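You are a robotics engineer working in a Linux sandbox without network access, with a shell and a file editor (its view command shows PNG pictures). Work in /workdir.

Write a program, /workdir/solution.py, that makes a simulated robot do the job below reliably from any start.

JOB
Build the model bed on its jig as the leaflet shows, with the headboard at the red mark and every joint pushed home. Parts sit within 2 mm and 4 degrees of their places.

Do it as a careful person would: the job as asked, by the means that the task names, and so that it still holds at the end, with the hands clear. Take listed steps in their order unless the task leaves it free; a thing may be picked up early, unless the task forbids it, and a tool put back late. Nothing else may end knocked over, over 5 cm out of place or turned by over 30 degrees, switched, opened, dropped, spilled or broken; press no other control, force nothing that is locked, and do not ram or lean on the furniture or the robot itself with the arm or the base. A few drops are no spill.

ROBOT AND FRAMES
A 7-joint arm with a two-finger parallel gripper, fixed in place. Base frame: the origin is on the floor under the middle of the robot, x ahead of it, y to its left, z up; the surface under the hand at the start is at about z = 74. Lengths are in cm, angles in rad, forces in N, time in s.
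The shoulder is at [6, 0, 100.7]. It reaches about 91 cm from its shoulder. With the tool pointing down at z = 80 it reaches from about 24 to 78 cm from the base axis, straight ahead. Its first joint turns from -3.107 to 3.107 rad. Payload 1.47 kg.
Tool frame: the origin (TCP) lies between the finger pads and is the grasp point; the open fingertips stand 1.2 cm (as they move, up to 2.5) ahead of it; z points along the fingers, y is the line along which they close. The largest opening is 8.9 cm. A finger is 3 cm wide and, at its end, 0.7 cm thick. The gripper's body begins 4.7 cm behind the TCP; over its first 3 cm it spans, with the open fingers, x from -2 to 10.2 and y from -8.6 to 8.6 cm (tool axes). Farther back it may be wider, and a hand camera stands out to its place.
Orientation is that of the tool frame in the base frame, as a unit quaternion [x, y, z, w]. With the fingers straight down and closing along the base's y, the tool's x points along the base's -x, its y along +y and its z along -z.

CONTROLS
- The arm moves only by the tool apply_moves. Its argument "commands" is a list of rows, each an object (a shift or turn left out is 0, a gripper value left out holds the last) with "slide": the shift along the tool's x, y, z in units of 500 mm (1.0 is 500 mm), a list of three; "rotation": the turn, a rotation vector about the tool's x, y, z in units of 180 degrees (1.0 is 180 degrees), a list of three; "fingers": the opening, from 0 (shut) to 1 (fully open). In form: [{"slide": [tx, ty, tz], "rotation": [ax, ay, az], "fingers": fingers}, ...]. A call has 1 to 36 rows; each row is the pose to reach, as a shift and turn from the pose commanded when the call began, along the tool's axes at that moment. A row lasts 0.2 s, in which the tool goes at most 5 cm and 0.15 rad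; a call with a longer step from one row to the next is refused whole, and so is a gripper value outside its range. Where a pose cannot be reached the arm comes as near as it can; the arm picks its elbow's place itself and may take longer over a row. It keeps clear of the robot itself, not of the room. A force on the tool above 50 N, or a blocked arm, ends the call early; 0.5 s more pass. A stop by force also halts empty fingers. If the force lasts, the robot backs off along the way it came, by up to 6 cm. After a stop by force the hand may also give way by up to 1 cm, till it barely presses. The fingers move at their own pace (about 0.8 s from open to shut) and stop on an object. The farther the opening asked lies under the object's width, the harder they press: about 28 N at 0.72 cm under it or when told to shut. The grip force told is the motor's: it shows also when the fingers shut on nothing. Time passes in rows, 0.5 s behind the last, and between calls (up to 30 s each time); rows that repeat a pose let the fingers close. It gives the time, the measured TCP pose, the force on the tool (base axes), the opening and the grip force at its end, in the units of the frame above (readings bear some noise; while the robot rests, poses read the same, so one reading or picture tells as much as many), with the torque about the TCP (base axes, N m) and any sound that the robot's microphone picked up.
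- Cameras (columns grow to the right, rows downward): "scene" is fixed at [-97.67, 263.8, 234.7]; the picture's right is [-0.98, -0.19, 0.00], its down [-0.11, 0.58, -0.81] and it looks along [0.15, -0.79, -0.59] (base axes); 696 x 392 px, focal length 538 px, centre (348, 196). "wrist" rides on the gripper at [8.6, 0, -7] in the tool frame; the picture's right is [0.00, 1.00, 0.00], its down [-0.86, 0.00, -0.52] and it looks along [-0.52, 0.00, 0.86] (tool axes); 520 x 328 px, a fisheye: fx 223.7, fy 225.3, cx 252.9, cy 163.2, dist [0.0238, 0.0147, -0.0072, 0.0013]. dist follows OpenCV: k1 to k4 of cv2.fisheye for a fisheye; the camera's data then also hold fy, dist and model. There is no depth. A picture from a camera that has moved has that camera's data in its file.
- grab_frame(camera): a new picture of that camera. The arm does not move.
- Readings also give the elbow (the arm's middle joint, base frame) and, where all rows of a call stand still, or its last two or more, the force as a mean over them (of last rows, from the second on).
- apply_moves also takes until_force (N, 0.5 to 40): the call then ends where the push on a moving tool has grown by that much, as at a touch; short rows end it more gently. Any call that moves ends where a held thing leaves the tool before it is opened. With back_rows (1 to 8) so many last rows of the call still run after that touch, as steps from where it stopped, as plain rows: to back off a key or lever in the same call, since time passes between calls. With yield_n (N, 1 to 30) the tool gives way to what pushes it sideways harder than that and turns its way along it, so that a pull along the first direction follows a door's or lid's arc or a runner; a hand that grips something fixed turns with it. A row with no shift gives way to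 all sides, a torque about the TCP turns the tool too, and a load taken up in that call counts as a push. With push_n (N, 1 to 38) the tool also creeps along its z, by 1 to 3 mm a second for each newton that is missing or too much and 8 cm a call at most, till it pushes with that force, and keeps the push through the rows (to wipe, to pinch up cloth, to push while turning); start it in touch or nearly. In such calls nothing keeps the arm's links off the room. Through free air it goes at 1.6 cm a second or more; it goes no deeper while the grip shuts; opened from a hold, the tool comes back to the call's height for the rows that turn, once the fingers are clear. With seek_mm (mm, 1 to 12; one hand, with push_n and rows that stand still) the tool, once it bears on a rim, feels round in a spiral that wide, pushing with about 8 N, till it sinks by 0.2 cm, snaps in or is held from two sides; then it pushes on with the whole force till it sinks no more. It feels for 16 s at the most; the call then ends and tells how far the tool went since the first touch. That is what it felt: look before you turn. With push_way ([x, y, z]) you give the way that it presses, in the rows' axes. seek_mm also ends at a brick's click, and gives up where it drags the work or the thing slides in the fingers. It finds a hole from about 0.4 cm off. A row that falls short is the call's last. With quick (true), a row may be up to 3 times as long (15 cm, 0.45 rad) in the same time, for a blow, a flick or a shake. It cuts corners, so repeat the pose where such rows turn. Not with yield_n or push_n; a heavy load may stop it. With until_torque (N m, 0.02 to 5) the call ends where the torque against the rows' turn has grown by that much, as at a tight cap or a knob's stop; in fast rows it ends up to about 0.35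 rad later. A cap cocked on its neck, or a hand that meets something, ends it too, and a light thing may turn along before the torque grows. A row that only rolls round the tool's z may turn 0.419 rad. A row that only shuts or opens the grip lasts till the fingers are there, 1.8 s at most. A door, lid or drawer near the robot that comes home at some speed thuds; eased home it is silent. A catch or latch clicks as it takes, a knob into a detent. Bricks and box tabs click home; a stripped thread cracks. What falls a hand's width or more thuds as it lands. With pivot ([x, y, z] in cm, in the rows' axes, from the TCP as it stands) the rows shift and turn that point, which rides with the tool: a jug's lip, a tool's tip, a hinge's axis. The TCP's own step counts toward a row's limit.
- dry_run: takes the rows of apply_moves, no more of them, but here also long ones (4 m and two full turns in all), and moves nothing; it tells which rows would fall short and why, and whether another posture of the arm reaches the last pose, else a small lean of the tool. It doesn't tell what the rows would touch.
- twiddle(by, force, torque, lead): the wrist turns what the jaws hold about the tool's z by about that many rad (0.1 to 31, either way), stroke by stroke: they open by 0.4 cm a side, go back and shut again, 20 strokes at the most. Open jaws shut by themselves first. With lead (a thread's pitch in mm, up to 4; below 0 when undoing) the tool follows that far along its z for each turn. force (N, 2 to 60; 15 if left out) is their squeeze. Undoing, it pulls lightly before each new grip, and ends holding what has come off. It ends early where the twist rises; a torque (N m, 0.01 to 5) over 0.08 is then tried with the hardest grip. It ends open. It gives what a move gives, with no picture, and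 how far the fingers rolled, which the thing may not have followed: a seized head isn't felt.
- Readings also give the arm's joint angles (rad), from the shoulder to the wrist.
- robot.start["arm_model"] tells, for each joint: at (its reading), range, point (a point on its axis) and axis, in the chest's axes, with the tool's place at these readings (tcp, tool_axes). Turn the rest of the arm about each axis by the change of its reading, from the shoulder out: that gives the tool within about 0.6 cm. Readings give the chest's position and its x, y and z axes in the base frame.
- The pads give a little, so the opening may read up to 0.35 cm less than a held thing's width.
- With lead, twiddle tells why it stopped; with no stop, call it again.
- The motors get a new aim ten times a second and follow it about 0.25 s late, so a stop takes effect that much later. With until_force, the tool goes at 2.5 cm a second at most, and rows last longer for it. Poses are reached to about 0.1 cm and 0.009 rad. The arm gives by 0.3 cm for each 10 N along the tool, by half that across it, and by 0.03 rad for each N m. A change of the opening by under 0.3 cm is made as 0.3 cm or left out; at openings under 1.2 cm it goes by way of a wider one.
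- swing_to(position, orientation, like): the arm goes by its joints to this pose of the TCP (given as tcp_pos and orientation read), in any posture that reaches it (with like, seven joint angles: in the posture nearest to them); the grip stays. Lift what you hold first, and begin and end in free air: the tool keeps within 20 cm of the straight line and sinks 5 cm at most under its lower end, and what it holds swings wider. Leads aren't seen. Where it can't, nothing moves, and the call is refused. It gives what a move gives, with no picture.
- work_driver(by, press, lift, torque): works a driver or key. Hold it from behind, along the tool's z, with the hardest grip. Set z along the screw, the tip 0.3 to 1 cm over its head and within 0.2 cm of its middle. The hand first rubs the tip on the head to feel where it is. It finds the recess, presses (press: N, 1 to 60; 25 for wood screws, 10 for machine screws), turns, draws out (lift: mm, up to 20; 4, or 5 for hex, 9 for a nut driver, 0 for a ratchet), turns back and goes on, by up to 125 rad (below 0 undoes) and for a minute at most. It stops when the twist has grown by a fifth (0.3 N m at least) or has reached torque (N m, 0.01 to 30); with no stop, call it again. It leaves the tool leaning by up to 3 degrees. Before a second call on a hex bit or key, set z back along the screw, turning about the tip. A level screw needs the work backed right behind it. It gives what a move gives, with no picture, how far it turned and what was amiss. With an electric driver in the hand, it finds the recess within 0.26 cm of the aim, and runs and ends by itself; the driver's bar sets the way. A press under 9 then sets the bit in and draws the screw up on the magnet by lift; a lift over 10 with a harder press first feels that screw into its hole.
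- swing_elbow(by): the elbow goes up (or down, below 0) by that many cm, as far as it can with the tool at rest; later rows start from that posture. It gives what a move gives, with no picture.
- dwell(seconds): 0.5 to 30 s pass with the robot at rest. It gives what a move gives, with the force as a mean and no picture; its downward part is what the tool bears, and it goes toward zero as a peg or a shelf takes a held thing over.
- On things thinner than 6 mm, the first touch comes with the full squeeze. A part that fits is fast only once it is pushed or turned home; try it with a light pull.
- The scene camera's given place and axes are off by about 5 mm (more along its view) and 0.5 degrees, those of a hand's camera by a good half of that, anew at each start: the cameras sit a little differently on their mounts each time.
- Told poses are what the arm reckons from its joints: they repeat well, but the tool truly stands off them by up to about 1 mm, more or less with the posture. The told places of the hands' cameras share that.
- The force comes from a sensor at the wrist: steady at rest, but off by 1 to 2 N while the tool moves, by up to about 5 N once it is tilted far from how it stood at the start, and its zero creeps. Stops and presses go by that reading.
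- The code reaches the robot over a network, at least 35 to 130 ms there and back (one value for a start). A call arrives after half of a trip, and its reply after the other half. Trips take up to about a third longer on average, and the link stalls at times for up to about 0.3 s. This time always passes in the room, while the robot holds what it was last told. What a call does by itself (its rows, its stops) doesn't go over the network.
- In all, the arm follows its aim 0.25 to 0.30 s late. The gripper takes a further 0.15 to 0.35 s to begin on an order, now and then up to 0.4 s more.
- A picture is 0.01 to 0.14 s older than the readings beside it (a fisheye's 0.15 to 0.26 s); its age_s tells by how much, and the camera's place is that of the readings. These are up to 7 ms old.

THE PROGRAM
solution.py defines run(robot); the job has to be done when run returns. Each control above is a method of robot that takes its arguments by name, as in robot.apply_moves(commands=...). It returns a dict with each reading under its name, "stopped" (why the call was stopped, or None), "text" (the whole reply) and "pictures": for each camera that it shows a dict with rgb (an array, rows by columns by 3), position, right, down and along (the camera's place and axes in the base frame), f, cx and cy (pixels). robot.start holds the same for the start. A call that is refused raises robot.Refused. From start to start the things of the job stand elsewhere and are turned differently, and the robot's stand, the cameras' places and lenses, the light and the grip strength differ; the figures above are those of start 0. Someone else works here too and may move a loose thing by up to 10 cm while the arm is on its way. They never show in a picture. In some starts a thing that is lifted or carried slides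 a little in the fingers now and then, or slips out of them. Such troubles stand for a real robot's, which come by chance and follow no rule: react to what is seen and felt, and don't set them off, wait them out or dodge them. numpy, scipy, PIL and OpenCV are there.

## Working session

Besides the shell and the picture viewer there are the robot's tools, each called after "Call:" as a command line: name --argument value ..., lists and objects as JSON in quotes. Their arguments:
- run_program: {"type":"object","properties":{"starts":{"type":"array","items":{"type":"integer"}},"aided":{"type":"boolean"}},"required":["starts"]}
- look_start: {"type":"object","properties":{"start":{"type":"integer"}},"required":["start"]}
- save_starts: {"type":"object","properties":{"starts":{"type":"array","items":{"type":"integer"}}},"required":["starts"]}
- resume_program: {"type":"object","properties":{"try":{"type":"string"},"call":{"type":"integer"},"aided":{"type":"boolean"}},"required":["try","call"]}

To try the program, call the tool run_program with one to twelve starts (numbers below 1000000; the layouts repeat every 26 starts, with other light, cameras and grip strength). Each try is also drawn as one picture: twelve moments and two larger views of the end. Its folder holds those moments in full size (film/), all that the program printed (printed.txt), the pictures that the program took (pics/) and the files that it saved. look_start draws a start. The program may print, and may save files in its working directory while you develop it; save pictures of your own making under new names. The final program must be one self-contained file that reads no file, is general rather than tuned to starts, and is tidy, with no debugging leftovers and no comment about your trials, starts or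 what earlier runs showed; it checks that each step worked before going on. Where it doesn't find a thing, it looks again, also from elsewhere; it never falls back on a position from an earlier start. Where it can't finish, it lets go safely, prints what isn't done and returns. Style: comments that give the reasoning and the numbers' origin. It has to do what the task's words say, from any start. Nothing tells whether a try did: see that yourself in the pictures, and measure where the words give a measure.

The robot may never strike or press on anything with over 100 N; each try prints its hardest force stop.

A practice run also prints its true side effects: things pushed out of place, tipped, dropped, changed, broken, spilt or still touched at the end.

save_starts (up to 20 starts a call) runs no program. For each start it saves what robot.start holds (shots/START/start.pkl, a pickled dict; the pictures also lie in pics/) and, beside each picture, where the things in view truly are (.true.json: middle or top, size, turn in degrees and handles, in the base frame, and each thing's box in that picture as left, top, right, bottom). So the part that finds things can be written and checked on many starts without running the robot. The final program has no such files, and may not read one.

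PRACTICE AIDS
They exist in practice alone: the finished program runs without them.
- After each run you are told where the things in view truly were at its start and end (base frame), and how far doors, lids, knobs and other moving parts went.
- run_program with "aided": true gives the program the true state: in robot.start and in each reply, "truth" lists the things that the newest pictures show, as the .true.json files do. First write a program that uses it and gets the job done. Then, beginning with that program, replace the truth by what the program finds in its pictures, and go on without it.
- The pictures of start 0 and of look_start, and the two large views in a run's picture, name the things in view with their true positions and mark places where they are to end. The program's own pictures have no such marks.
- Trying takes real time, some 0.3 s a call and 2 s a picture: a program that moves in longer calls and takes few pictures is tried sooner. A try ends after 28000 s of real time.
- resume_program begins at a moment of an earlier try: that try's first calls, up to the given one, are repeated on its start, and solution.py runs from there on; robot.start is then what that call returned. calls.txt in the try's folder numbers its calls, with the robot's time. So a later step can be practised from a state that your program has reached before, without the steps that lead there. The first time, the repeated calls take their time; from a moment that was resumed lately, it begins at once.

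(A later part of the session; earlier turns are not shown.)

```bash
cd /workdir; cat dev/src/40_arm.py dev/src/45_room.py dev/src/50_plan.py
```

```text
# ----------------------------------------------------------------------------------------------
# The arm
# ----------------------------------------------------------------------------------------------

class Trouble(Exception):
    """A step did not go as planned."""


class Kinematics:
    """The arm model of robot.start, for choosing grips and postures that the arm can reach."""

    def __init__(self, start):
        model = start["arm_model"]
        chest = frame(np.array(start["chest axes"], float).T, start["chest position"])
        self.rest, self.range = np.array(model["at"]), np.array(model["range"])
        self.axes = unit(np.array(model["axis"]) @ chest[:3, :3].T)
        self.points = carry(chest, model["point"])
        axes = Rotation.from_matrix(np.array(model["tool_axes"]).T).as_matrix()
        self.tool = chest @ frame(axes, model["tcp"])
        self.shoulder = self.points[1]
        self.length = np.linalg.norm(np.diff(self.points[1::2], axis=0), axis=1).sum()
        self.wrist = carry(inverse(self.tool), self.points[5])

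    def forward(self, joints):
        turns = Rotation.from_rotvec(self.axes * (joints - self.rest)[:, None]).as_matrix()
        pose, axes, points = np.eye(4), [], []
        for rot, axis, point in zip(turns, self.axes, self.points):
            axes.append(pose[:3, :3] @ axis)
            points.append(carry(pose, point))
            pose = pose @ frame(rot, point - rot @ point)
        return pose @ self.tool, np.array(axes), np.array(points)

    def bearing(self, position):
        return np.arctan2(position[..., 1] - self.shoulder[1], position[..., 0] - self.shoulder[0])

    def spare(self, pose):
        """How much farther the arm could stretch. The wrist joint lies on a circle round the tool's z."""
        x, y, z = np.einsum("...ij,...i->j...", pose[..., :3, :3], self.shoulder - pose[..., :3, 3])
        return self.length - np.hypot(np.hypot(x, y) - np.hypot(*self.wrist[:2]), z - self.wrist[2])

    def swivel(self, pose):
        """The tool's yaw, counted from the direction away from the shoulder. Joint 7 is at
        about minus this, so it must never pass through half a turn."""
        return wrap(np.arctan2(pose[..., 0, 1], -pose[..., 1, 1]) - self.bearing(pose[..., :3, 3]))

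    def solve(self, pose, joints=None):
        """Joint angles for a tool pose, in the plain elbow-up posture unless others are given
        to start from; None if there are none."""
        if joints is None:
            joints = [self.bearing(pose[:3, 3]), 0.5, 0, 1.6, 0, 1.0, -self.swivel(pose)]
        joints = np.array(joints, float)
        for _ in range(40):
            now, axes, points = self.forward(joints)
            # 30 cm of shift weigh as much as 1 rad of turn.
            error = np.r_[(pose[:3, 3] - now[:3, 3]) / 30, twist(pose @ inverse(now))[3:]]
            if np.abs(error).max() < 5e-4:
                return joints
            jacobian = np.vstack([np.cross(axes, now[:3, 3] - points).T / 30, axes.T])
            step = jacobian.T @ np.linalg.solve(jacobian @ jacobian.T + 1e-3 * np.eye(6), error)
            step *= min(1, 0.4 / np.abs(step).max())
            joints = np.clip(joints + step, self.range[:, 0] + 0.05, self.range[:, 1] - 0.05)
        return None


class Arm:
    """Moves the tool along straight lines and keeps the newest readings."""

    def __init__(self, robot):
        self.robot = robot
        self.kinematics = Kinematics(robot.start)
        self.read(robot.start)
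        self.aim = self.pose.copy()

    def read(self, reply):
        self.reply = reply
        self.pose = frame(Rotation.from_quat(reply["orientation"]).as_matrix(), reply["tcp_pos"])
        self.force = np.array(reply["contact_force"], float)
        self.opening = reply["grip_width"]
        self.joints = np.array(reply["joint angles"], float)

    def call(self, control, **arguments):
        try:
            self.read(getattr(self.robot, control)(**arguments))
        except self.robot.Refused as refusal:
            raise Trouble(f"the robot refused a move: {refusal}") from refusal

    def follow(self, poses, opening=None, **options):
        """One row for each pose. Returns None, or why the arm stopped on the way."""
        poses = list(poses)
        while poses:
            rows, sent, origin = [], [self.aim], inverse(self.aim)
            while poses and len(rows) < 36:
                step = twist(origin @ poses[0])
                if rows and (np.linalg.norm(step[3:]) > 2.8 or np.linalg.norm(step[:3]) > 140):
                    break
                rows.append({"slide": (step[:3] / 50).tolist(), "rotation": (step[3:] / np.pi).tolist()})
                if opening is not None:
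                    rows[-1]["fingers"] = float(np.clip(opening / FULL_OPENING, 0, 1))
                sent.append(poses.pop(0))
            self.call("apply_moves", commands=rows, **options)
            why = self.reply["stopped"] or ("out of reach" if "out of reach" in self.reply["text"] else None)
            if why:
                self.aim = self.halted(sent)
                return why
            self.aim = sent[-1]
        return None

    def halted(self, sent):
        """After a stop, the pose commanded lies on the rows' line, as far along as the tool got."""
        points = np.array([pose[:3, 3] for pose in sent])
        way = unit(points[-1] - points[0])
        aim = shift(*(way * (way @ (self.pose[:3, 3] - points[0])))) @ sent[0]
        error = twist(inverse(aim) @ self.pose)
        return aim if np.abs(error[:3]).max() < 0.3 and np.abs(error[3:]).max() < 0.02 else self.pose.copy()

    def settle(self):
        """In free air the tool scatters evenly round the pose commanded, which tells where that is."""
        self.aim = self.aim @ untwist(0.5 * twist(inverse(self.aim) @ self.pose))

    def line(self, start, goal, step=4.0):
        """Poses from start to goal, within the limits of a row (5 cm, 0.15 rad). The yaw goes
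        the way round that joint 7 allows."""
        kin = self.kinematics
        yaws = [kin.swivel(p) + kin.bearing(p[:3, 3]) for p in (start, goal)]
        tilts = [turn(z=-yaw) @ frame(p[:3, :3]) for yaw, p in zip(yaws, (start, goal))]
        tilt = twist(inverse(tilts[0]) @ tilts[1])[3:]
        way = goal[:3, 3] - start[:3, 3]
        angle = abs(yaws[1] - yaws[0]) + np.linalg.norm(tilt)
        count = int(np.ceil(max(np.linalg.norm(way) / step, angle / 0.14, 1e-6)))
        return [shift(*(start[:3, 3] + k * way)) @ turn(z=yaws[0] + k * (yaws[1] - yaws[0]))
                @ tilts[0] @ turn(*(k * tilt)) for k in np.arange(1, count + 1) / count]

    def move(self, *goals, step=4.0, rest=0, **options):
        """Go through the goals and stay there for so many rows; returns like follow."""
        poses = [self.aim]
        for goal in goals:
            poses += self.line(poses[-1], goal, step)
        return self.follow(poses[1:] + poses[-1:] * rest, **options)

    def feel_round(self):
        """Under a light push straight down, spiral out by up to 4 mm till what is held sinks."""
        self.call("apply_moves", commands=[{}] * 3, push_n=8, seek_mm=4, push_way=(-self.aim[2, :3]).tolist())
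        self.aim = self.pose.copy()

    def swing(self, goal):
        """Go by the joints, into the plain posture."""
        joints = self.kinematics.solve(goal)
        if joints is None:
            raise Trouble("a pose is out of reach")
        self.call("swing_to", position=goal[:3, 3].tolist(), like=joints.tolist(),
                  orientation=Rotation.from_matrix(goal[:3, :3]).as_quat().tolist())
        self.aim = self.pose.copy()


# ----------------------------------------------------------------------------------------------
# Keeping clear of the room
# ----------------------------------------------------------------------------------------------

@functools.lru_cache(None)
def hand_points(opening, margin):
    """The outside of the hand in the tool frame, the fingers thickened by the margin. The body
    is as given, 0.3 cm larger: links (which close in with the fingers), housing, camera and flange."""
    # A finger counts as a wedge, from its 0.7 cm end to its hinge 6 cm up and 3.2 cm out.
    x, share, up = lattice((-1.5 - margin, 0, 0), (1.5 + margin, 1, 6.8), 0.4).T
    y = opening / 2 - margin + share * (0.7 + 0.42 * up + 2 * margin)
    fingers = [np.c_[x, side * y, tip_reach(opening) - up] for side in (-1, 1)]
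    links = max(5.8, 4.5 + opening / 2)
    body = [((-2.3, -links, -7.7), (2.3, links, -4.4)), ((-4.1, -5.8, -15), (4.1, 5.8, -7.7)),
            ((2.3, -4, -13), (10.7, 4, -4.4)), ((-4.5, -4.5, -20), (4.5, 4.5, -15))]
    # The wrist joint, 4.5 cm thick each way, lies 7.6 cm to any side of the tool's z.
    wrist = [(12 * np.cos(a), 12 * np.sin(a), z) for a in np.arange(0, 6.28, 0.1) for z in (-20, -25, -30)]
    return np.vstack(fingers + [lattice(low, high, 0.9) for low, high in body] + [wrist])


class Room:
    """The height of everything on the bench, as a map."""

    CELL = 0.1

    def __init__(self, plan, jig, parts):
        """Starts from what a plan at bench height shows besides the jig and the parts."""
        self.low, self.bench = plan.low, np.float32(plan.height)
        for thing in [jig] + parts:
            plan.erase(thing)
        redness, yellowness, lightness = np.moveaxis(cv2.blur(plan.tint, (3, 3)), -1, 0)
        x = plan.low[0] + plan.CELL * np.arange(plan.seen.shape[1])
        heights = np.zeros(plan.seen.shape, np.float32)
        # Wares such as trays count as 4 cm high (the tray is 3.5). What is dark in front of the parts is the floor.
        wares = (plan.red > 0.15) | ((lightness < -1) & (x > jig.centre[0] - 15))
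        for patch in self._patches(wares & (cv2.erode(plan.unexplained, np.ones((7, 7))) > 0), 15, 1):
            heights[patch] = 4
        # Leaflets stand at the back, leaning away at 60 degrees; paper is 0.12 bluer than the bench.
        for patch in self._patches((redness + yellowness < -0.085) & (lightness > -0.15) & (x > jig.centre[0] + 8), 3, 25):
            front = np.where(patch.any(1), x[patch.argmax(1)], x[-1]).astype(np.float32)
            rise = 1 + 1.9 * (x - cv2.erode(front[:, None], np.ones((21, 1))))
            heights = np.maximum(heights, rise.clip(max=35) * np.maximum.accumulate(patch, axis=1))
        scale = plan.CELL / self.CELL
        heights = cv2.dilate(heights.astype(np.float32), np.ones((3, 3)))
        self.clutter = self.bench + cv2.resize(heights, None, fx=scale, fy=scale, interpolation=cv2.INTER_NEAREST)
        # Between the places where the kit was laid out there is surely bench.
        self.used = self._fill(np.zeros(self.clutter.shape, np.uint8), np.vstack([t.corners() for t in parts]), 1) > 0

    def _fill(self, chart, points, value):
        cells = np.round((points[:, :2] - self.low) / self.CELL).astype(np.int32)
        return cv2.fillConvexPoly(chart, cv2.convexHull(cells), value)

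    @staticmethod
    def _patches(mask, speck, gap):
        """The mask as convex patches of 10 square cm or more, specks dropped and gaps bridged (cells)."""
        mask = cv2.morphologyEx(mask.astype(np.uint8), cv2.MORPH_OPEN, np.ones((speck, speck)))
        count, labels = cv2.connectedComponents(cv2.dilate(mask, np.ones((gap, gap))))
        for label in range(1, count):
            cells = np.argwhere((labels == label) & (mask > 0))[:, ::-1].astype(np.int32)
            if len(cells) * Plan.CELL ** 2 > 10:
                yield cv2.fillConvexPoly(np.zeros_like(mask), cv2.convexHull(cells), 1) > 0

    def heights(self, things):
        heights = self.clutter.copy()
        blocks = [carry(thing.pose, corners(*cell)) for thing in things for cell in thing.shape.cells]
        for block in sorted(blocks, key=lambda block: block[:, 2].max()):
            self._fill(heights, block, block[:, 2].max())
        return np.maximum(heights, self.clutter)

    def read(self, chart, points):
        index = np.round((points[:, :2] - self.low) / self.CELL).astype(int)
        index = np.clip(index, 0, np.array(chart.shape[::-1]) - 1)
        return chart[index[:, 1], index[:, 0]]

    def headroom(self, heights, points):
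        """How far the lowest of the points is above whatever is under it."""
        return (points[:, 2] - self.read(heights, points)).min()


# ----------------------------------------------------------------------------------------------
# Choosing grips and paths
# ----------------------------------------------------------------------------------------------

# part: the part's pose, turned by one of its symmetries; hold: the tool's pose in that frame;
# goal: the lay-by to take the part to, or None for its seat
Grip = collections.namedtuple("Grip", "cost part hold width opening goal")
LOOK_HEIGHT = 7.0       # from this far above its grip, the camera has a part's ends in view
WIDEST = 6.0            # leaves the fingers 1.4 cm a side
STOP_COST = 2.2         # a stop at a lay-by is about as bad as seating a part with a lean of 0.5 rad


@functools.lru_cache(None)
def grip_table(kind):
    """The grips tried on a part, as arrays in its frame: cost, tool pose, width, and the way that
    has to be up. Leaning the tool between the faces, or gripping off centre, brings far places
    within reach; leaning one way to take and the other way to put down turns a part over."""
    shape, rows = SHAPES[kind], []
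    for axes in QUARTER_TURNS:
        block = frame(axes, shape.centre)       # x along the pads, y across them, z up
        length, width, height = shape.extent(inverse(block))
        if width > WIDEST:
            continue
        spots = [x for x in np.arange(-9, 10) * 1.5 if x == 0 or abs(x) < length / 2 - 0.9]
        depths = {min(d, height - 0.2) for d in ((3.2, 2.2) if length < 4 else (2.0, 1.5, 1.1, 0.65))}
        # A slide along the pads shows only on an edge that runs across the top of the part.
        edges = carry(inverse(block), shape.points[np.abs(shape.tangents @ axes[:, 0]) < 0.5])
        marks = edges[edges[:, 2] > height / 2 - 0.01, 0]
        pads = np.stack(np.meshgrid(np.arange(-1.35, 1.5, 0.3), (0.05 - width / 2, width / 2 - 0.05),
                                    tip_reach(width) - np.arange(0.15, 3, 0.3)), -1)
        for lean in np.arange(-6, 8) * 0.15:
            tool = tool_pose((0, 0, 0), 0, lean) @ shift(z=-tip_reach(width))
            for along, depth in itertools.product(spots, depths):
                # The pads' lowest corner goes to the depth, and the middle of their hold on the spot.
                hold = block @ shift(along + 0.9 * np.sin(lean), 0, height / 2 - depth + 1.5 * abs(np.sin(lean))) @ tool
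                area = shape.solid(carry(hold, pads)).sum((1, 2)).min() * 0.3 ** 2
                # The picture ends 9.4 cm from an upright tool.
                blind = not ((marks > along - 1) & (marks < along + 9.4 + 8 * lean)).any()
                if area > 0.3:
                    cost = (along / 5) ** 2 + (max(depths) - depth) / 2 + 1.5 * blind + 0.2 / area
                    rows.append((cost, hold, width, axes[:, 2]))
    return [np.array(column) for column in zip(*rows)]


def turns_needed(shape, pose):
    """How many quarter turns between the fingers it takes to bring a part upright."""
    if max((pose @ symmetry)[2, 2] for symmetry in shape.symmetries) > 0.7:
        return 0
    up = np.abs(pose[2, :3]).argmax()
    return 1 if up < 2 and shape.size[1 - up] <= WIDEST else 2


class Planner:
    def __init__(self, arm, room, jig):
        self.arm, self.kinematics, self.room, self.jig = arm, arm.kinematics, room, jig

    def outward(self, pose, by):
        bearing = self.kinematics.bearing(pose[:3, 3])
        return shift(by * np.cos(bearing), by * np.sin(bearing)) @ pose

    def strain(self, tools, rise):
        """The cost of tool poses that are come at from so far above. Upright is best: the push
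        then runs along the fingers. So are a wrist near its middle and an arm not quite stretched."""
        spare = np.minimum(self.kinematics.spare(tools), self.kinematics.spare(shift(z=rise) @ tools))
        tilt, swivel = np.arccos(-tools[..., 2, 2].clip(-1, 1)), np.abs(self.kinematics.swivel(tools))
        cost = 4 * tilt ** 2 + 0.03 * swivel ** 4 + 0.2 * np.maximum(0, 2.5 - spare) ** 2
        return np.where((spare < 0.3) | (tilt > 1.1) | (swivel > 2.6), np.inf, cost)

    def clear(self, heights, tool, opening, margin=0.15):
        return self.room.headroom(heights, carry(tool, hand_points(round(opening, 1), margin))) > 0.05

    def reachable(self, heights, tool):
        """Whether the arm gets there with its forearm, 5 cm thick each way, clear as well."""
        joints = self.kinematics.solve(tool)
        if joints is None:
            return False
        elbow, wrist = self.kinematics.forward(joints)[2][[3, 5]]
        forearm = np.linspace(elbow, wrist, 8)[:, None] + lattice((-5, -5, -5), (5, 5, 5), 1)
        return self.room.headroom(heights, forearm.reshape(-1, 3)) > 0

    def grips(self, thing, heights, goals, rise):
        """For each goal that allows one, the easiest grip that takes the thing there."""
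        table = grip_table(thing.kind)
        costs, holds, widths, _ = (column[table[3] @ thing.pose[2, :3] > 0.6] for column in table)
        tools = thing.pose @ holds
        costs = costs + self.strain(tools, LOOK_HEIGHT)
        for blocked in thing.blocked_grips:
            costs += 2 * (np.abs(tools - blocked)[:, :3, 3].max(1) < 1.2)

        @functools.lru_cache(None)
        def play(k):
            """The most that the fingers can open beyond the part, or 0 if the hand has no room."""
            most = 0
            for spare in (0.5, 0.9, 1.6):
                hand = carry(tools[k], hand_points(round(widths[k] + spare, 1), 0))
                if not self.clear(heights, tools[k], widths[k] + spare) or thing.distance(hand).min() < 0.2:
                    break
                most = spare
            return most if most and self.reachable(heights, tools[k]) else 0

        for goal in goals:
            ends = np.array([goal @ symmetry @ holds for symmetry in thing.shape.symmetries])
            totals, best = costs + self.strain(ends, rise), None
            for s, k in np.argwhere(totals < np.inf)[totals[totals < np.inf].argsort()]:
                if best and best.cost <= totals[s, k]:
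                    break
                if not (play(k) and self.clear(heights, ends[s, k], widths[k] + 0.6)):
                    continue
                cost = totals[s, k] + 0.15 / play(k) ** 2
                if (not best or cost < best.cost) and self.reachable(heights, ends[s, k]):
                    symmetry = thing.shape.symmetries[s]
                    best = Grip(cost, thing.pose @ inverse(symmetry), symmetry @ holds[k],
                                widths[k], widths[k] + play(k), goal)
            if best:
                yield best

    def lay_bys(self, shape, heights, most_turns):
        """Free places near the jig to put a part down, those farthest from everything first."""
        free = (heights <= self.room.bench) & self.room.used
        space = cv2.distanceTransform(free.astype(np.uint8), cv2.DIST_L2, 3) * self.room.CELL
        spots = np.array([(x, y, 0) for x in range(-26, 9, 2) for y in range(-28, 29, 2)]) + self.jig.centre
        places = []
        for attitude, yaw in itertools.product(shape.attitudes, (0, np.pi / 4)):
            if turns_needed(shape, attitude) == most_turns:
                extent = shape.extent(attitude)
                pose = turn(z=yaw) @ attitude
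                outline = carry(turn(z=yaw), lattice(-extent / 2 * (1, 1, 0), extent / 2 * (1, 1, 0), 1.5))
                room = self.room.read(space, (spots[:, None] + outline).reshape(-1, 3)).reshape(len(spots), -1).min(1)
                while room.max() > 1.5:
                    x, y, _ = spots[room.argmax()]
                    places.append((room.max(), shift(x, y, self.room.bench + extent[2] / 2) @ pose))
                    room[np.hypot(*(spots[:, :2] - (x, y)).T) < 10] = 0
        return [pose for _, pose in sorted(places, key=lambda place: -place[0])]

    def first_grip(self, thing, heights, step, most_stops=3):
        """The first grip of the easiest way to the step's seat, with the cost of the whole way.
        A part that is far off, or lies the wrong way up, is put down and taken again on the way."""
        best = next(self.grips(thing, heights, [self.jig.pose @ step.seat], step.entry + 2), None)
        best = best and best._replace(goal=None)
        for stops in range(1, most_stops + 1):
            if best and best.cost < STOP_COST * stops:
                break
            ways = []
            # The last of three stops is upright and the one before on end; the first only brings it near.
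            for grip in self.grips(thing, heights, self.lay_bys(thing.shape, heights, stops - 1)[:32], 2):
                onward = self.first_grip(Thing(thing.kind, grip.goal), heights, step, stops - 1)
                if onward:
                    ways.append(grip._replace(cost=STOP_COST + grip.cost / 4 + onward.cost))
                if len(ways) == 8 // stops:
                    break
            best = min(ways + [best] * bool(best), key=lambda way: way.cost, default=None)
        return best

    def drag(self, thing, heights):
        """For a part that is out of reach or too close to something: the tool pose that presses
        on it with a corner of the shut fingers, and the way to slide it. None if there is none."""
        shape, up = thing.shape, np.abs(thing.pose[2, :3]).argmax()
        top = thing.centre + thing.pose[:3, up] * np.sign(thing.pose[2, up]) * shape.size[up] / 2
        length = shape.size.max() * (up != shape.size.argmax())
        presses = [shift(*(top + along * length * thing.lengthwise))
                   @ tool_pose((0, 0, 0), self.kinematics.bearing(top) + yaw, lean) @ shift(1.5, 0, -tip_reach(0))
                   for lean in (0.45, 0.75, 1.05) for along in (0, -0.2, 0.2, -0.4, 0.4) for yaw in (0, -0.6, 0.6, -1.2, 1.2)]
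        presses = [tool for tool in presses if self.strain(tool, 2) < np.inf]
        core = carry(thing.pose, lattice(shape.low + 0.15, shape.high - 0.15, 0.5))
        ways = []
        for angle, distance in itertools.product(np.arange(16) * np.pi / 8, (1.5, 3, 5, 8, 12)):
            way = distance * np.array([np.cos(angle), np.sin(angle), 0])
            shifts = [shift(*(share * way)) for share in np.linspace(0, 1, int(distance * 2))]
            on_bench = self.room.read(self.room.used, thing.centre[None] + way) or way @ (self.jig.centre - thing.centre) > 0
            if not (on_bench and all(self.room.headroom(heights, carry(step, core)) > -0.2 for step in shifts)):
                continue
            press = next((tool for tool in presses if self.strain(shifts[-1] @ tool, 2) < np.inf
                          and all(self.clear(heights, step @ tool, 0) for step in shifts[::2] + shifts[-1:])), None)
            if press is None or not self.reachable(heights, press):
                continue
            there = Thing(thing.kind, shifts[-1] @ thing.pose)
            grip = next(self.grips(there, heights, [there.pose], 2), None)
            # A part that is taller than it is long in that direction may tip. If no one drag
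            # frees it, the one that brings it nearest is made.
            tipping = shape.size[up] / np.ptp(thing.corners() @ unit(way))
            ways.append(((grip.cost if grip else np.linalg.norm(there.centre - self.kinematics.shoulder))
                         + distance / 4 + 3 * tipping, press, way))
        return min(ways, key=lambda way: way[0])[1:] if ways else None

    def within_reach(self, pose):
        for _ in range(60):
            if self.kinematics.spare(pose) > 0.3:
                break
            pose = self.outward(pose, -0.5)
        return pose

    def vantage(self, tool, things):
        """The tool pose, drawn in till it can be reached with the open hand well clear of everything."""
        heights = cv2.dilate(self.room.heights(things), np.ones((41, 41)))
        tool = self.within_reach(tool)
        while self.room.headroom(heights, carry(tool, hand_points(FULL_OPENING, 0))) < 2:
            tool = self.within_reach(shift(z=1) @ self.outward(tool, -0.7))
        return tool

    def path(self, goal, things, body, least):
        """Poses that take the body (points in the tool frame) up, across and down to the goal. The
        way across keeps 2 cm from all things and from the least height, but runs no higher than
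        it has to: a part that slips then has only a short way to fall."""
        heights = np.maximum(cv2.dilate(self.room.heights(things), np.ones((31, 31))), least)
        start = self.arm.aim
        straight = [start] + self.arm.line(start, goal, 3)
        bow = np.sin(np.linspace(0, np.pi, len(straight)))

        def lifted(pose, level):
            return self.within_reach(shift(z=level - pose[2, 3]) @ pose)

        ways = []
        for pull in (0, 8, 16):     # a bow towards the robot leads round what stands at the back
            across = [self.outward(pose, -pull * share) for pose, share in zip(straight, bow)]
            levels = np.full(len(across), min(start[2, 3], goal[2, 3]))
            levels[[0, -1]] = start[2, 3], goal[2, 3]
            # The arm cuts corners by about one row, so a pose needs the room of its neighbours too.
            steps = np.abs(np.subtract.outer(*[np.arange(len(across))] * 2))
            for _ in range(40):
                smooth = (levels - 3 * np.maximum(steps - 1, 0)).max(1)
                poses = [lifted(pose, level) for pose, level in zip(across, smooth)]
                short = np.array([2 - self.room.headroom(heights, carry(pose, body)) for pose in poses])
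                if short.max() < 0.01:
                    ways.append((smooth.max() + pull / 2, poses))
                    break
                levels = np.where(short > 0, smooth + np.minimum(short, 2), levels)
        if not ways:
            raise Trouble("no free path")
        poses = min(ways, key=lambda way: way[0])[1]
        return poses[:1] + poses + poses[-1:] + [goal]
```

```bash
cd /workdir; cat dev/src/60_build.py | head -330
```

```text
# ----------------------------------------------------------------------------------------------
# Building
# ----------------------------------------------------------------------------------------------

# Camera places 28 cm over the bench, with the hand's yaw and lean: three overlapping rows over
# all that the arm can reach, then two views with the hand turned, which show up the mount's error.
SURVEY = [(40, -30, -0.4, 0.25), (40, -8, 0, 0.2), (40, 14, 0, 0.2), (38, 36, 0.2, 0.25), (36, 58, 0.5, 0.25),
          (54, 60, 0.4, 0.5), (53, 42, 0.2, 0.4), (54, 24, 0, 0.35), (54, 2, 0, 0.35), (54, -22, -0.2, 0.4),
          (62, -42, -0.4, 0.55), (71, -24, -0.2, 0.5), (71, -4, 0, 0.5), (70, 16, 0, 0.5), (67, 38, 0.2, 0.55),
          (54, 26, 1.7, 0), (54, 2, -1.4, 0)]
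BENCH_HEIGHT = 74.0
HOME = 0.14         # a seated part reads up to 0.07 cm high, one caught in a lead-in 0.17 cm and more
TOLERANCE = 0.2     # the job's 2 mm ...
MOST_TURN = 0.07    # ... and 4 degrees
ATTEMPTS = 12       # for one step


def slid(change):
    """Whether a change of a part's pose in the fingers is more than a picture can be off."""
    return np.linalg.norm(change[:3]) > 0.3 or np.linalg.norm(change[3:]) > 0.035


class Builder:
    def __init__(self, robot):
        self.robot, self.arm = robot, Arm(robot)
        self.camera = Camera(robot.start["pictures"]["wrist"], self.arm.pose)
        self.jig = self.surveyed = self.room = self.planner = None
        self.loose, self.built = [], {}     # the parts on the bench, and those seated by step
        self.held = self.hold = None        # the part in the fingers, and the tool's pose in its frame
        self.width = 0                      # of the part between the fingers
        self.lost_at = None                 # where a part was last seen that has to be looked for
        self.reseated = collections.Counter()

    @property
    def assembly(self):
        return [self.jig, *self.built.values()]

    @property
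    def scene(self):
        return self.assembly + self.loose

    def others(self, thing):
        return [other for other in self.scene if other is not thing]

    def around(self, thing, reach=15):
        return [thing] + [other for other in self.others(thing) if other.distance(thing.centre) < reach]

    def missing(self):
        known = collections.Counter(thing.kind for thing in self.scene)
        return list((collections.Counter(step.kind for step in STEPS) - known).elements())

    # ---- Looking ----

    def look(self):
        # A picture is up to 0.26 s old; the rest at the end of each move covers that.
        picture = self.robot.grab_frame(camera="wrist")["pictures"]["wrist"]
        return View(self.camera, picture["rgb"], self.arm.pose, self.arm.opening)

    def camera_at(self, x, y, z, yaw, lean):
        tool = tool_pose((0, 0, 0), yaw, lean)
        return shift(*((x, y, z) - carry(tool, self.camera.mount[:3, 3]))) @ tool

    def survey(self):
        """Find the jig, the parts and whatever else is in the way. If something is missed, the
        round is made again from a few centimetres aside."""
        arm, views = self.arm, []
        arm.move(shift(z=max(0, BENCH_HEIGHT + 28 - arm.pose[2, 3])) @ arm.aim, opening=FULL_OPENING)
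        arm.swing(tool_pose((44, np.clip(arm.pose[1, 3], -15, 15), BENCH_HEIGHT + 30), 0, 0.2))
        for aside in (0, -7, 7):
            for x, y, yaw, lean in SURVEY:
                arm.move(self.camera_at(x - abs(aside) / 2, y + aside, BENCH_HEIGHT + 28, yaw, lean), step=4.8, rest=1)
                views.append(self.look())
            dump("survey", views)  #D
            self.jig = find_jig(views, BENCH_HEIGHT)
            if self.jig is None:
                continue
            fit(views, [Body([self.jig], (1, 1, 0.5, 0.001, 0.001, 0.1))], [self.jig],
                (12, 10, 8, 6, 5, 4, 3, 3, 2), calibrate=True)
            bench = self.jig.pose[2, 3]
            self.loose = search(views, Plan(views, *BENCH_AREA, bench + 0.9), bench,
                                [step.kind for step in STEPS], [self.jig])
            log("survey", len(self.loose))  #D
            if len(self.loose) == len(STEPS):
                break
        if self.jig is None or not self.loose or not borne_out(views, self.jig, self.scene):
            raise Trouble("the jig and the kit were not found")
        fit(views, [Body([thing], (1, 1, 0.5, 0.003, 0.003, 0.1)) for thing in self.scene], self.scene,
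            (6, 5, 4, 3, 3, 2, 2, 2, 2), calibrate=True)
        for thing in self.loose:
            self.tell_side(nearest_views(views, thing, 6), thing)
        self.surveyed = self.jig.pose
        self.room = Room(Plan(views, *BENCH_AREA, self.jig.pose[2, 3]), self.jig, self.loose)
        self.planner = Planner(arm, self.room, self.jig)
        log("survey", twist(self.jig.pose), self.camera.mount[:3, 3])  #D

    def tell_side(self, views, thing):
        """Turn a part over or end for end if its pockets show that way. Says whether it did."""
        shape, rest = thing.shape, self.around(thing)[1:]
        before, gains = merit(views, thing, rest + [thing]), []
        for axes in QUARTER_TURNS:
            flip = frame(axes, shape.centre) @ shift(*-shape.centre)
            if (shape.extent(flip) == shape.size).all() and not any(np.allclose(flip, same) for same in shape.symmetries):
                turned = Thing(thing.kind, thing.pose @ flip)
                # Turning over is the less likely, so it takes clear evidence.
                doubt = 1 if turned.pose[2, 2] > thing.pose[2, 2] - 1 else 12
                gains.append((merit(views, turned, rest + [turned]) - before - doubt, turned.pose))
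        gain, pose = max(gains, key=lambda option: option[0], default=(0, None))
        if gains and gain > -6: log(f"  side {thing.kind} {gain:.1f}")  #D
        if gain > 0:
            thing.pose = pose
        return gain > 0

    def look_from(self, spot, height):
        """A view from so high over the spot, or from as near to that as the arm can go: it cannot
        fold up closer than 34 cm to its shoulder, and leans the hand out for far spots."""
        kinematics = self.arm.kinematics
        bearing, radius = kinematics.bearing(spot), max(34, np.linalg.norm(spot - kinematics.shoulder[:2]))
        x, y = kinematics.shoulder[:2] + radius * np.array([np.cos(bearing), np.sin(bearing)])
        tool = self.camera_at(x, y, self.room.bench + height, bearing / 2, 0.3 if radius < 56 else 0.5)
        self.travel(self.planner.vantage(tool, self.scene), FULL_OPENING)
        view = self.look()
        snap(view, self.scene)  #D
        return view

    def look_round(self, place):
        return [self.look_from(place[:2] + aside, 24) for aside in ((-3, -9), (7, -6), (7, 6), (-3, 9), (-9, 0))]

    def find_again(self):
        """Look round the place where a part went missing, then farther and farther from it,
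        till all parts are accounted for."""
        place = self.lost_at
        views = self.look_round(place)
        spots = sorted((np.array(spot[:2]) for spot in SURVEY), key=lambda spot: np.linalg.norm(spot - place[:2]))
        for more in ([], spots[:6], spots[6:]):
            views += [self.look_from(spot, 28) for spot in sorted(more, key=self.arm.kinematics.bearing)]
            self.take_stock(views)
            if self.missing():
                plan = Plan(views, *BENCH_AREA, self.room.bench + 0.7)
                self.loose += search(views, plan, self.room.bench, self.missing(), self.scene, any_way=True)
            log(" find again", place, self.missing())  #D
            if not self.missing():
                break
        self.lost_at = None

    def take_stock(self, views):
        """Forget the parts that are no longer where they were; a seated one that has only been
        disturbed counts as loose again. Parts that others rest on cannot have moved by themselves."""
        self.find_work(views, self.jig.centre)
        for thing in list(self.loose):
            near, around = nearest_views(views, thing, 4), self.around(thing)
            if evidence(near, thing, around)[1].sum() > 150 and not borne_out(near, thing, around):
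                before = thing.pose
                refine(near, thing, around, LYING)
                if not borne_out(near, thing, around):
                    thing.pose = before
                    if gone(near, thing, around) or thing.distance(views[0].pose[:3, 3]) < 28:
                        log("  FORGET", thing.kind, thing.centre, evs(near, thing, around))  #D
                        self.loose.remove(thing)
        for step, thing in reversed(list(self.built.items())):
            # A step that has been built on is not taken back; from afar, 2 mm cannot be told.
            near = [view for view in nearest_views(views, thing, 5) if thing.distance(view.pose[:3, 3]) < 28]
            if self.built_on(step) or len(near) < 3 or self.reseated[step] == 3:
                continue
            self.find_work(near, thing.centre)
            seen, right = self.measure(near, thing)
            if not right:
                log("  UNSEATED", step.name)  #D
                self.reseated[step] += 1
                del self.built[step]
                self.loose += [seen] * bool(seen)

    def built_on(self, step):
        thing = self.built[step]
        later = [self.built[other] for other in STEPS[STEPS.index(step) + 1:] if other in self.built]
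        return any(thing.distance(carry(other.pose, other.shape.points)).min() < 0.1 for other in later)

    def measure(self, views, thing):
        """A seated part as it is seen (None if it is not), and whether that is within the tolerance."""
        seen = Thing(thing.kind, thing.pose)
        scene = self.others(thing) + [seen]
        refine(views, seen, scene, (0.2, 0.2, 0.15, 0.02, 0.02, 0.02))
        off, turned = seen.centre - thing.centre, np.linalg.norm(twist(inverse(thing.pose) @ seen.pose)[3:])
        log(f"  measure {thing.kind} {len(views)}", off, f"{turned:.3f}", evs(views, seen, scene))  #D
        if not borne_out(views, seen, scene):
            return None, False
        # It cannot be lower than its seat, and one end can be high without the middle showing it.
        lift = (seen.corners() - thing.corners())[:, 2].max()
        within = np.hypot(*off[:2]) < TOLERANCE and lift < TOLERANCE and turned < MOST_TURN
        return seen, within or merit(views, seen, scene) < merit(views, thing, self.scene)

    def find_work(self, views, near):
        """The tool stands up to a millimetre off its reading, by an amount that depends on the
        posture; so the work is fitted afresh, as it appears from here."""
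        self.jig.pose = self.surveyed
        for step, thing in self.built.items():
            thing.pose = self.surveyed @ step.seat
        body = Body(self.assembly, (0.15, 0.15, 0.1, 0.002, 0.002, 0.004), shift(*near))
        fit(views, [body], self.scene + [self.held] * bool(self.held), (6, 4, 3, 2, 2, 2))
        self.work = body.moved  #D

    def sight(self):
        """Find the held part and the work in one picture. Says whether the part was made out.
        One picture tells the part's distance only to about 0.3 cm, so it is taken to sit as it
        was gripped unless it has clearly slid."""
        view, held, tool = self.look(), self.held, self.arm.pose
        pads = tool @ shift(z=tip_reach(self.arm.opening) - 1)
        expected = held.pose = tool @ inverse(self.hold)
        fit([view], [Body([held], (0.06, 0.08, 0.03, 0.01, 0.005, 0.005), pads)], [held], (8, 6, 4, 3, 2, 2))
        steady, guesses = borne_out([view], held, [held]), []
        for tilt, sink in [(0, 0)] if steady else itertools.product(np.arange(-6, 7) * 0.12, (0, 0.6, 1.2)):
            guess = Thing(held.kind, shift(z=-sink) @ pads @ turn(y=tilt) @ inverse(pads) @ expected)
            refine([view], guess, [guess], (0.5, 0.08, 0.4, 0.01, 0.08, 0.005), pads)
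            guesses.append((merit([view], guess, [guess]), guess.pose))
        score, pose = max(guesses, key=lambda guess: guess[0])
        change = twist(inverse(pads) @ pose @ inverse(held.pose) @ pads)
        log("  free", change[[0, 2, 4]], f"gain {score - merit([view], held, [held]):.1f}", steady)  #D
        if not steady or (slid(change) and score > merit([view], held, [held]) + 3):
            log("  SLID")  #D
            held.pose = pose
        self.find_work([view], held.centre)
        snap(view, self.assembly + [held])  #D
        log("  hand", twist(inverse(pads) @ held.pose @ inverse(expected) @ pads), "work", self.work[:3], evs([view], held, [held]))  #D
        if not borne_out([view], held, [held]):
            return False
        self.hold = inverse(held.pose) @ tool
        return True

    # ---- Moving ----

    def move(self, *goals, **options):
        """A move with a check that the part is still in the fingers; returns why it stopped."""
        why = self.arm.move(*goals, **options)
        if self.held and abs(self.arm.opening - self.width) > 0.4:
            log("  DROP", self.held.kind, why, self.arm.opening, self.arm.pose[:3, 3], self.arm.reply["clock"])  #D
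            self.lost_at, self.held = carry(self.arm.pose @ inverse(self.hold), self.held.shape.centre), None
            # What fell may lie anywhere below, so the hand goes straight up before anything else.
            self.arm.move(self.planner.within_reach(shift(z=LOOK_HEIGHT) @ self.arm.aim), step=2, opening=self.width + 0.7)
            raise Trouble("a part slipped out of the fingers")
        return why

    def travel(self, goal, opening=None):
        arm = self.arm
        body = hand_points(round(max(arm.opening, opening or 0), 1), 0)
        if self.held:
            shape = self.held.shape
            body = np.vstack([body, carry(inverse(self.hold), lattice(shape.low, shape.high, 1))])
        # Loose parts may have been moved, so the empty hand stays above the tallest of them throughout.
        least = max([self.room.bench] + [thing.corners()[:, 2].max() for thing in self.loose if not self.held])
        why = self.move(*self.planner.path(goal, self.scene, body, least), step=4.8, rest=1, opening=opening)
        if why:
            log("  TRAVEL", why, arm.pose[:3, 3], arm.joints)  #D
            # The elbow may have wandered to where a joint's limit is in the way: start afresh from high up.
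            high = self.planner.within_reach(shift(z=self.room.bench + 32 - arm.aim[2, 3]) @ arm.aim)
            self.move(shift(z=2) @ arm.aim, high, step=2)
            if why == "out of reach":
                arm.swing(self.planner.within_reach(shift(z=high[2, 3] - goal[2, 3]) @ goal))
                why = self.move(*self.planner.path(goal, self.scene, body, least), step=3, rest=1, opening=opening)
        if why:
            raise Trouble(f"stopped on the way: {why}")
        arm.settle()

    def align(self, pose):
        """Bring the held part to the pose. The arm lands within about half a millimetre of its
        aim, which is all the play that the joints have, so it corrects by its readings."""
        arm, shape = self.arm, self.held.shape
        foot = corners(shape.low, shape.high)[::2]
        for _ in range(3):
            now = arm.pose @ inverse(self.hold)
            miss = np.abs(carry(inverse(pose) @ now, foot) - foot).max(0)
            if miss[:2].max() < 0.06 and miss[2] < 0.2:
                break
            self.move(pose @ inverse(now) @ arm.aim, step=1, rest=1)
        log("  align", _, twist(inverse(pose) @ arm.pose @ inverse(self.hold)))  #D

    def above(self, pose):
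        """How far the held part is above the pose."""
        centre = self.held.shape.centre
        return carry(self.arm.pose @ inverse(self.hold), centre)[2] - carry(pose, centre)[2]

    def lower(self, pose, force):
        """Straight down till the part bears with the force; returns how far above the pose that is.
        At 1.25 cm a second the stop's lag adds about 4 N."""
        why = self.move(shift(z=-self.above(pose) - 1) @ self.arm.aim, step=0.25, rest=1, until_force=force)
        log("  lower", why and why[:18], twist(inverse(pose) @ self.arm.pose @ inverse(self.hold)), self.arm.force)  #D
        return self.above(pose)

    # ---- Handling ----

    def look_closely(self, thing):
        """From just above a loose part: see that it and its neighbours lie as believed."""
        views, around = [self.look()], self.around(thing)
        for other in around:
            if other in self.loose and (other is thing or evidence(views, other, around)[1].sum() > 100):
                before = other.pose
                refine(views, other, around, (0.3, 0.3, 0.05, 0.004, 0.004, 0.03))
                if other is thing or not borne_out(views, other, around):  #D
                    log("  see", other.kind, other is thing, evs(views, other, around))  #D
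                if not borne_out(views, other, around):
                    other.pose = before
                    if other is thing or gone(views, other, around):
                        snap(views[0], around)  #D
                        self.lose(other)
                        raise Trouble("a part is not where it was")
        snap(views[0], around)  #D
        if self.tell_side(views, thing):
            raise Trouble("a part lies the other way round")

    def lose(self, thing):
        self.lost_at = thing.centre
        self.loose.remove(thing)

    def pick(self, thing, grip):
        arm, planned = self.arm, thing.pose
        self.travel(shift(z=LOOK_HEIGHT) @ grip.part @ grip.hold, grip.opening)
        self.look_closely(thing)
        part = thing.pose @ inverse(planned) @ grip.part
        tool = part @ grip.hold
        if not self.planner.clear(self.room.heights(self.others(thing)), tool, grip.opening, 0.05):
            raise Trouble("the fingers have no room")
        over = thing.corners()[:, 2].max() + 1 - carry(tool, hand_points(round(grip.opening, 1), 0))[:, 2].min()
        why = (arm.move(shift(z=min(over, LOOK_HEIGHT)) @ tool, step=3)
               or arm.move(tool, step=0.4, rest=1, until_force=5))
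        if why:
            thing.blocked_grips.append(tool)
        else:
            arm.follow([arm.aim], opening=0)
        log(" pick", thing.kind, f"cost {grip.cost:.1f} tilt {np.arccos(-tool[2, 2].clip(-1, 1)):.2f} moved", twist(inverse(planned) @ thing.pose)[[0, 1, 5]], why and why[:60], "w", arm.opening, arm.reply["finger_force"], arm.pose[:3, 3] - tool[:3, 3])  #D
        self.loose.remove(thing)
        self.held, self.hold, self.width = thing, inverse(part) @ arm.pose, grip.width
        thing.pose = part
```

```bash
cd /workdir; cat dev/src/60_build.py | tail -n +331; cat dev/src/70_run.py dev/dbg.py
```

```text
        # Someone may have moved it even while the hand came down.
        if why or abs(arm.opening - grip.width) > 0.3 or not self.sight():
            thing.pose, self.lost_at = part, thing.centre
            self.loose.append(thing)
            self.let_go(grip.opening)
            raise Trouble("the grip missed")

    def let_go(self, opening):
        self.held = None
        self.arm.follow([self.arm.aim], opening=opening)
        self.arm.move(self.planner.within_reach(shift(z=LOOK_HEIGHT) @ self.arm.aim), step=2, rest=1)

    def drag(self, thing, tool, way):
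        """Slide a part over the bench under a fingertip. Pressing 0.15 cm past the touch gives
        about 3 N, and the part lags some 0.3 cm behind the hand."""
        arm = self.arm
        self.travel(self.planner.within_reach(shift(z=LOOK_HEIGHT) @ tool), 0)
        arm.move(shift(z=2) @ tool, shift(z=0.8) @ tool, step=2)
        touched = arm.move(shift(z=-0.7) @ tool, step=0.25, rest=1, until_force=4)
        log(" drag", thing.kind, way, touched and touched[:20], arm.pose[:3, 3] - tool[:3, 3])  #D
        if touched:
            pressed = shift(z=-0.15) @ arm.aim
            arm.move(pressed, rest=1)
            arm.move(shift(*(way + 0.3 * unit(way))) @ pressed, step=0.5, rest=1, until_force=15)
        self.lose(thing)
        arm.move(self.planner.within_reach(shift(z=LOOK_HEIGHT) @ arm.aim), step=2)
        self.find_again()

    def set_down(self, place):
        held, planned = self.held, self.hold
        self.travel(shift(z=2.5) @ place @ self.hold)
        if not self.sight():
            self.lost_at = place[:3, 3]
        elif slid(twist(inverse(planned) @ self.hold)):
            raise Trouble("the part has slid in the fingers")
        touched = self.move(shift(z=0.5) @ place @ self.hold, step=0.5, rest=1, until_force=6)
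        if touched or abs(self.lower(place, 3)) > 0.5:
            self.lost_at = place[:3, 3]
        held.pose, held.blocked_grips = place, []
        self.loose.append(held)
        self.let_go(self.width + 1)

    def put_aside(self):
        """Put the held part down on a free place: upright if the grip allows it, and with the
        fingers clear of the bench if it can be."""
        shape, heights, planner = self.held.shape, self.room.heights(self.scene), self.planner
        for gap, turns in itertools.product((0, 2), range(3)):
            places = [place @ symmetry for place in planner.lay_bys(shape, heights, turns)[:32]
                      for symmetry in shape.symmetries]
            for place in sorted(places, key=lambda place: np.round(planner.strain(place @ self.hold, 2))):
                tool = shift(z=gap) @ place @ self.hold
                if (planner.strain(tool, 2) < np.inf and planner.clear(heights, tool, self.width + 1)
                        and planner.reachable(heights, tool)):
                    return self.set_down(place)
        raise Trouble("there is no place to put the part down")

    def fetch(self, step):
        """Take a part for the step, in a grip that can seat it; by way of lay-bys if need be."""
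        for _ in range(6):
            things = [thing for thing in self.loose if thing.kind == step.kind]
            if not things:
                self.lost_at = self.jig.centre
                raise Trouble(f"no {step.kind} was found")
            # One that has fallen onto something is in the way, so it comes first.
            things = [thing for thing in things if thing.centre[2] - np.ptp(thing.corners()[:, 2]) / 2 > self.room.bench + 0.5
                      or np.abs(thing.pose[2, :3]).max() < 0.999] or things
            heights = {thing: self.room.heights(self.others(thing)) for thing in things}
            for most_stops in range(4):
                ways = [(self.planner.first_grip(thing, heights[thing], step, most_stops), thing) for thing in things]
                grip, thing = min(ways, key=lambda way: way[0].cost if way[0] else np.inf)
                if grip and grip.cost < STOP_COST * (most_stops + 1):
                    break
            if grip is None:
                drags = ((thing, self.planner.drag(thing, heights[thing])) for thing in things)
                thing, drag = next((option for option in drags if option[1]), (None, None))
                if drag is None:
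                    break
                self.drag(thing, *drag)
                continue
            self.pick(thing, grip)
            if grip.goal is None:
                return
            self.set_down(grip.goal)
            if self.lost_at is not None:
                self.find_again()
        raise Trouble(f"the {step.kind} cannot be gripped")

    def seat(self, step):
        """Slide the held part into its joints and push it home. They have hardly any play, so a
        part that bears on a rim feels its way in; if that fails, it is lifted and sighted anew."""
        arm, held = self.arm, self.held
        self.travel(shift(z=step.entry + 2) @ self.jig.pose @ step.seat @ self.hold)
        height = step.entry + 0.3
        for attempt in range(4):
            if not self.sight():
                raise Trouble("the part in the fingers cannot be made out")
            seat = self.jig.pose @ step.seat
            if not (self.planner.clear(self.room.heights(self.scene), shift(z=0.4) @ seat @ self.hold, arm.opening, 0)
                    and self.planner.strain(seat @ self.hold, height) < np.inf):
                raise Trouble("the part has slid too far in the fingers")
            self.align(shift(z=height) @ seat)
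            checkpoint(self, "hover")  #D
            left = self.lower(seat, 7)
            for _ in range(2):      # cross rails and posts meet two rims, one below the other
                if left > HOME:
                    arm.feel_round()
                    log("  SEEK", twist(inverse(seat) @ arm.pose @ inverse(self.hold)), arm.force, arm.reply["clock"], arm.reply["stopped"])  #D
                    stuck = self.above(seat) > left - 0.15
                    left = self.lower(seat, 7)
                    if stuck:
                        break
            # A part may have slid a little unseen; so one that stops only that much short for the
            # second time is let go of, and the check decides.
            if left < (0.35 if attempt else HOME):
                self.let_go(self.width + 0.7)
                held.pose = seat
                self.built[step] = held
                return left < HOME
            height = min(left + 0.6, step.entry + 0.3)
            self.move(shift(z=height - self.above(seat) + 0.3) @ arm.aim, step=0.5, rest=1)
            arm.settle()
        raise Trouble("the part does not go in")

    def check(self, step, felt_home):
        """With the hand lifted, the part has to show where it belongs. In doubt, look from all round."""
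        views, thing = [self.look()], self.built[step]
        self.find_work(views, thing.centre)
        snap(views[0], self.assembly)  #D
        if not (self.measure(views, thing)[1] and felt_home):
            self.take_stock(self.look_round(thing.centre))
            if step not in self.built:
                self.lost_at = thing.centre if self.missing() else None
                raise Trouble("the part does not sit right")

    def build(self):
        """Always the first step of the leaflet that is not done, till none is left and all looks right."""
        troubles = collections.Counter()
        while True:
            step = next((step for step in STEPS if step not in self.built), None)
            name = step.name if step else "last look"
            log(name, self.arm.reply["clock"]); checkpoint(self, "step")  #D
            try:
                if self.held:
                    self.put_aside()
                elif self.lost_at is not None:
                    self.find_again()
                elif step:
                    self.fetch(step)
                    self.check(step, self.seat(step))
                else:
                    self.take_stock(self.look_round(self.jig.centre))
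                    if len(self.built) == len(STEPS):
                        return
            except Trouble as trouble:
                log(" TROUBLE", trouble)  #D
                print(f"{name}: {trouble}")
                troubles[name] += 1
                if troubles[name] == ATTEMPTS:
                    return

    def withdraw(self):
        """Leave nothing in the fingers, and the hand high above the bench."""
        arm = self.arm
        if self.held:
            try:
                self.put_aside()
            except Trouble:
                arm.move(shift(z=self.room.bench - arm.aim[2, 3]) @ arm.aim, step=0.4, until_force=3)
                self.let_go(self.width + 1)
        if self.planner:
            arm.move(self.planner.within_reach(shift(z=max(0, self.room.bench + 28 - arm.aim[2, 3])) @ arm.aim))


def run(robot):
    robot = Counted(robot)  #D
    builder = Builder(robot)
    for stage in ((builder.survey, builder.build), (builder.withdraw,)):
        try:
            for action in stage:
                action()
        except Trouble as trouble:
            print(f"Stopped: {trouble}")
    undone = [step.name for step in STEPS if step not in builder.built]
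    print("Not done: " + ", ".join(undone) if undone else "The bed is built.")
import pickle
np.set_printoptions(precision=3,suppress=True,linewidth=200)
LOG=open('log.txt','w'); NS=[0]; NC=[0]
def log(*a): print(*a,file=LOG,flush=True)
def dump(name,views): pickle.dump([(v.image.astype(np.uint8),v.tool) for v in views],open(name+'.pkl','wb'))
def snap(v,things):
    NS[0]+=1
    pickle.dump((v.image.astype(np.uint8),v.tool,v.camera.mount,v.opening,[(t.kind,t.pose) for t in things]),open(f'v{NS[0]:03d}.pkl','wb'))
    log(f'   [v{NS[0]} call {NC[0]}]')
def checkpoint(b,tag):
    T=lambda t:None if t is None else (t.kind,t.pose)
    pickle.dump(dict(jig=T(b.jig),loose=[T(t) for t in b.loose],built={k.name:T(t) for k,t in b.built.items()},held=T(b.held),hold=b.hold,width=b.width,lost_at=b.lost_at,aim=b.arm.aim,reply={k:v for k,v in b.arm.reply.items() if k not in('pictures','truth')},
      cam=b.camera.__dict__,surveyed=b.surveyed,kin=b.arm.kinematics.__dict__),open(f'c{NC[0]:04d}.pkl','wb'))
    if not hasattr(b,'roomsaved'):
        b.roomsaved=1; np.savez_compressed('room.npz',**b.room.__dict__)
    log(f'   <checkpoint {tag} call {NC[0]}>')
class Counted:
    def __init__(s,r): s.r=r; s.start=r.start; s.Refused=r.Refused
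    def __getattr__(s,n):
        def f(**k):
            NC[0]+=1
            return getattr(s.r,n)(**k)
        return f
def evs(views,t,scene):
    f,e=evidence(views,t,scene); return f'ev {f[0]:.0f}/{e[0]:.0f} {f[1]:.0f}/{e[1]:.0f}'
```

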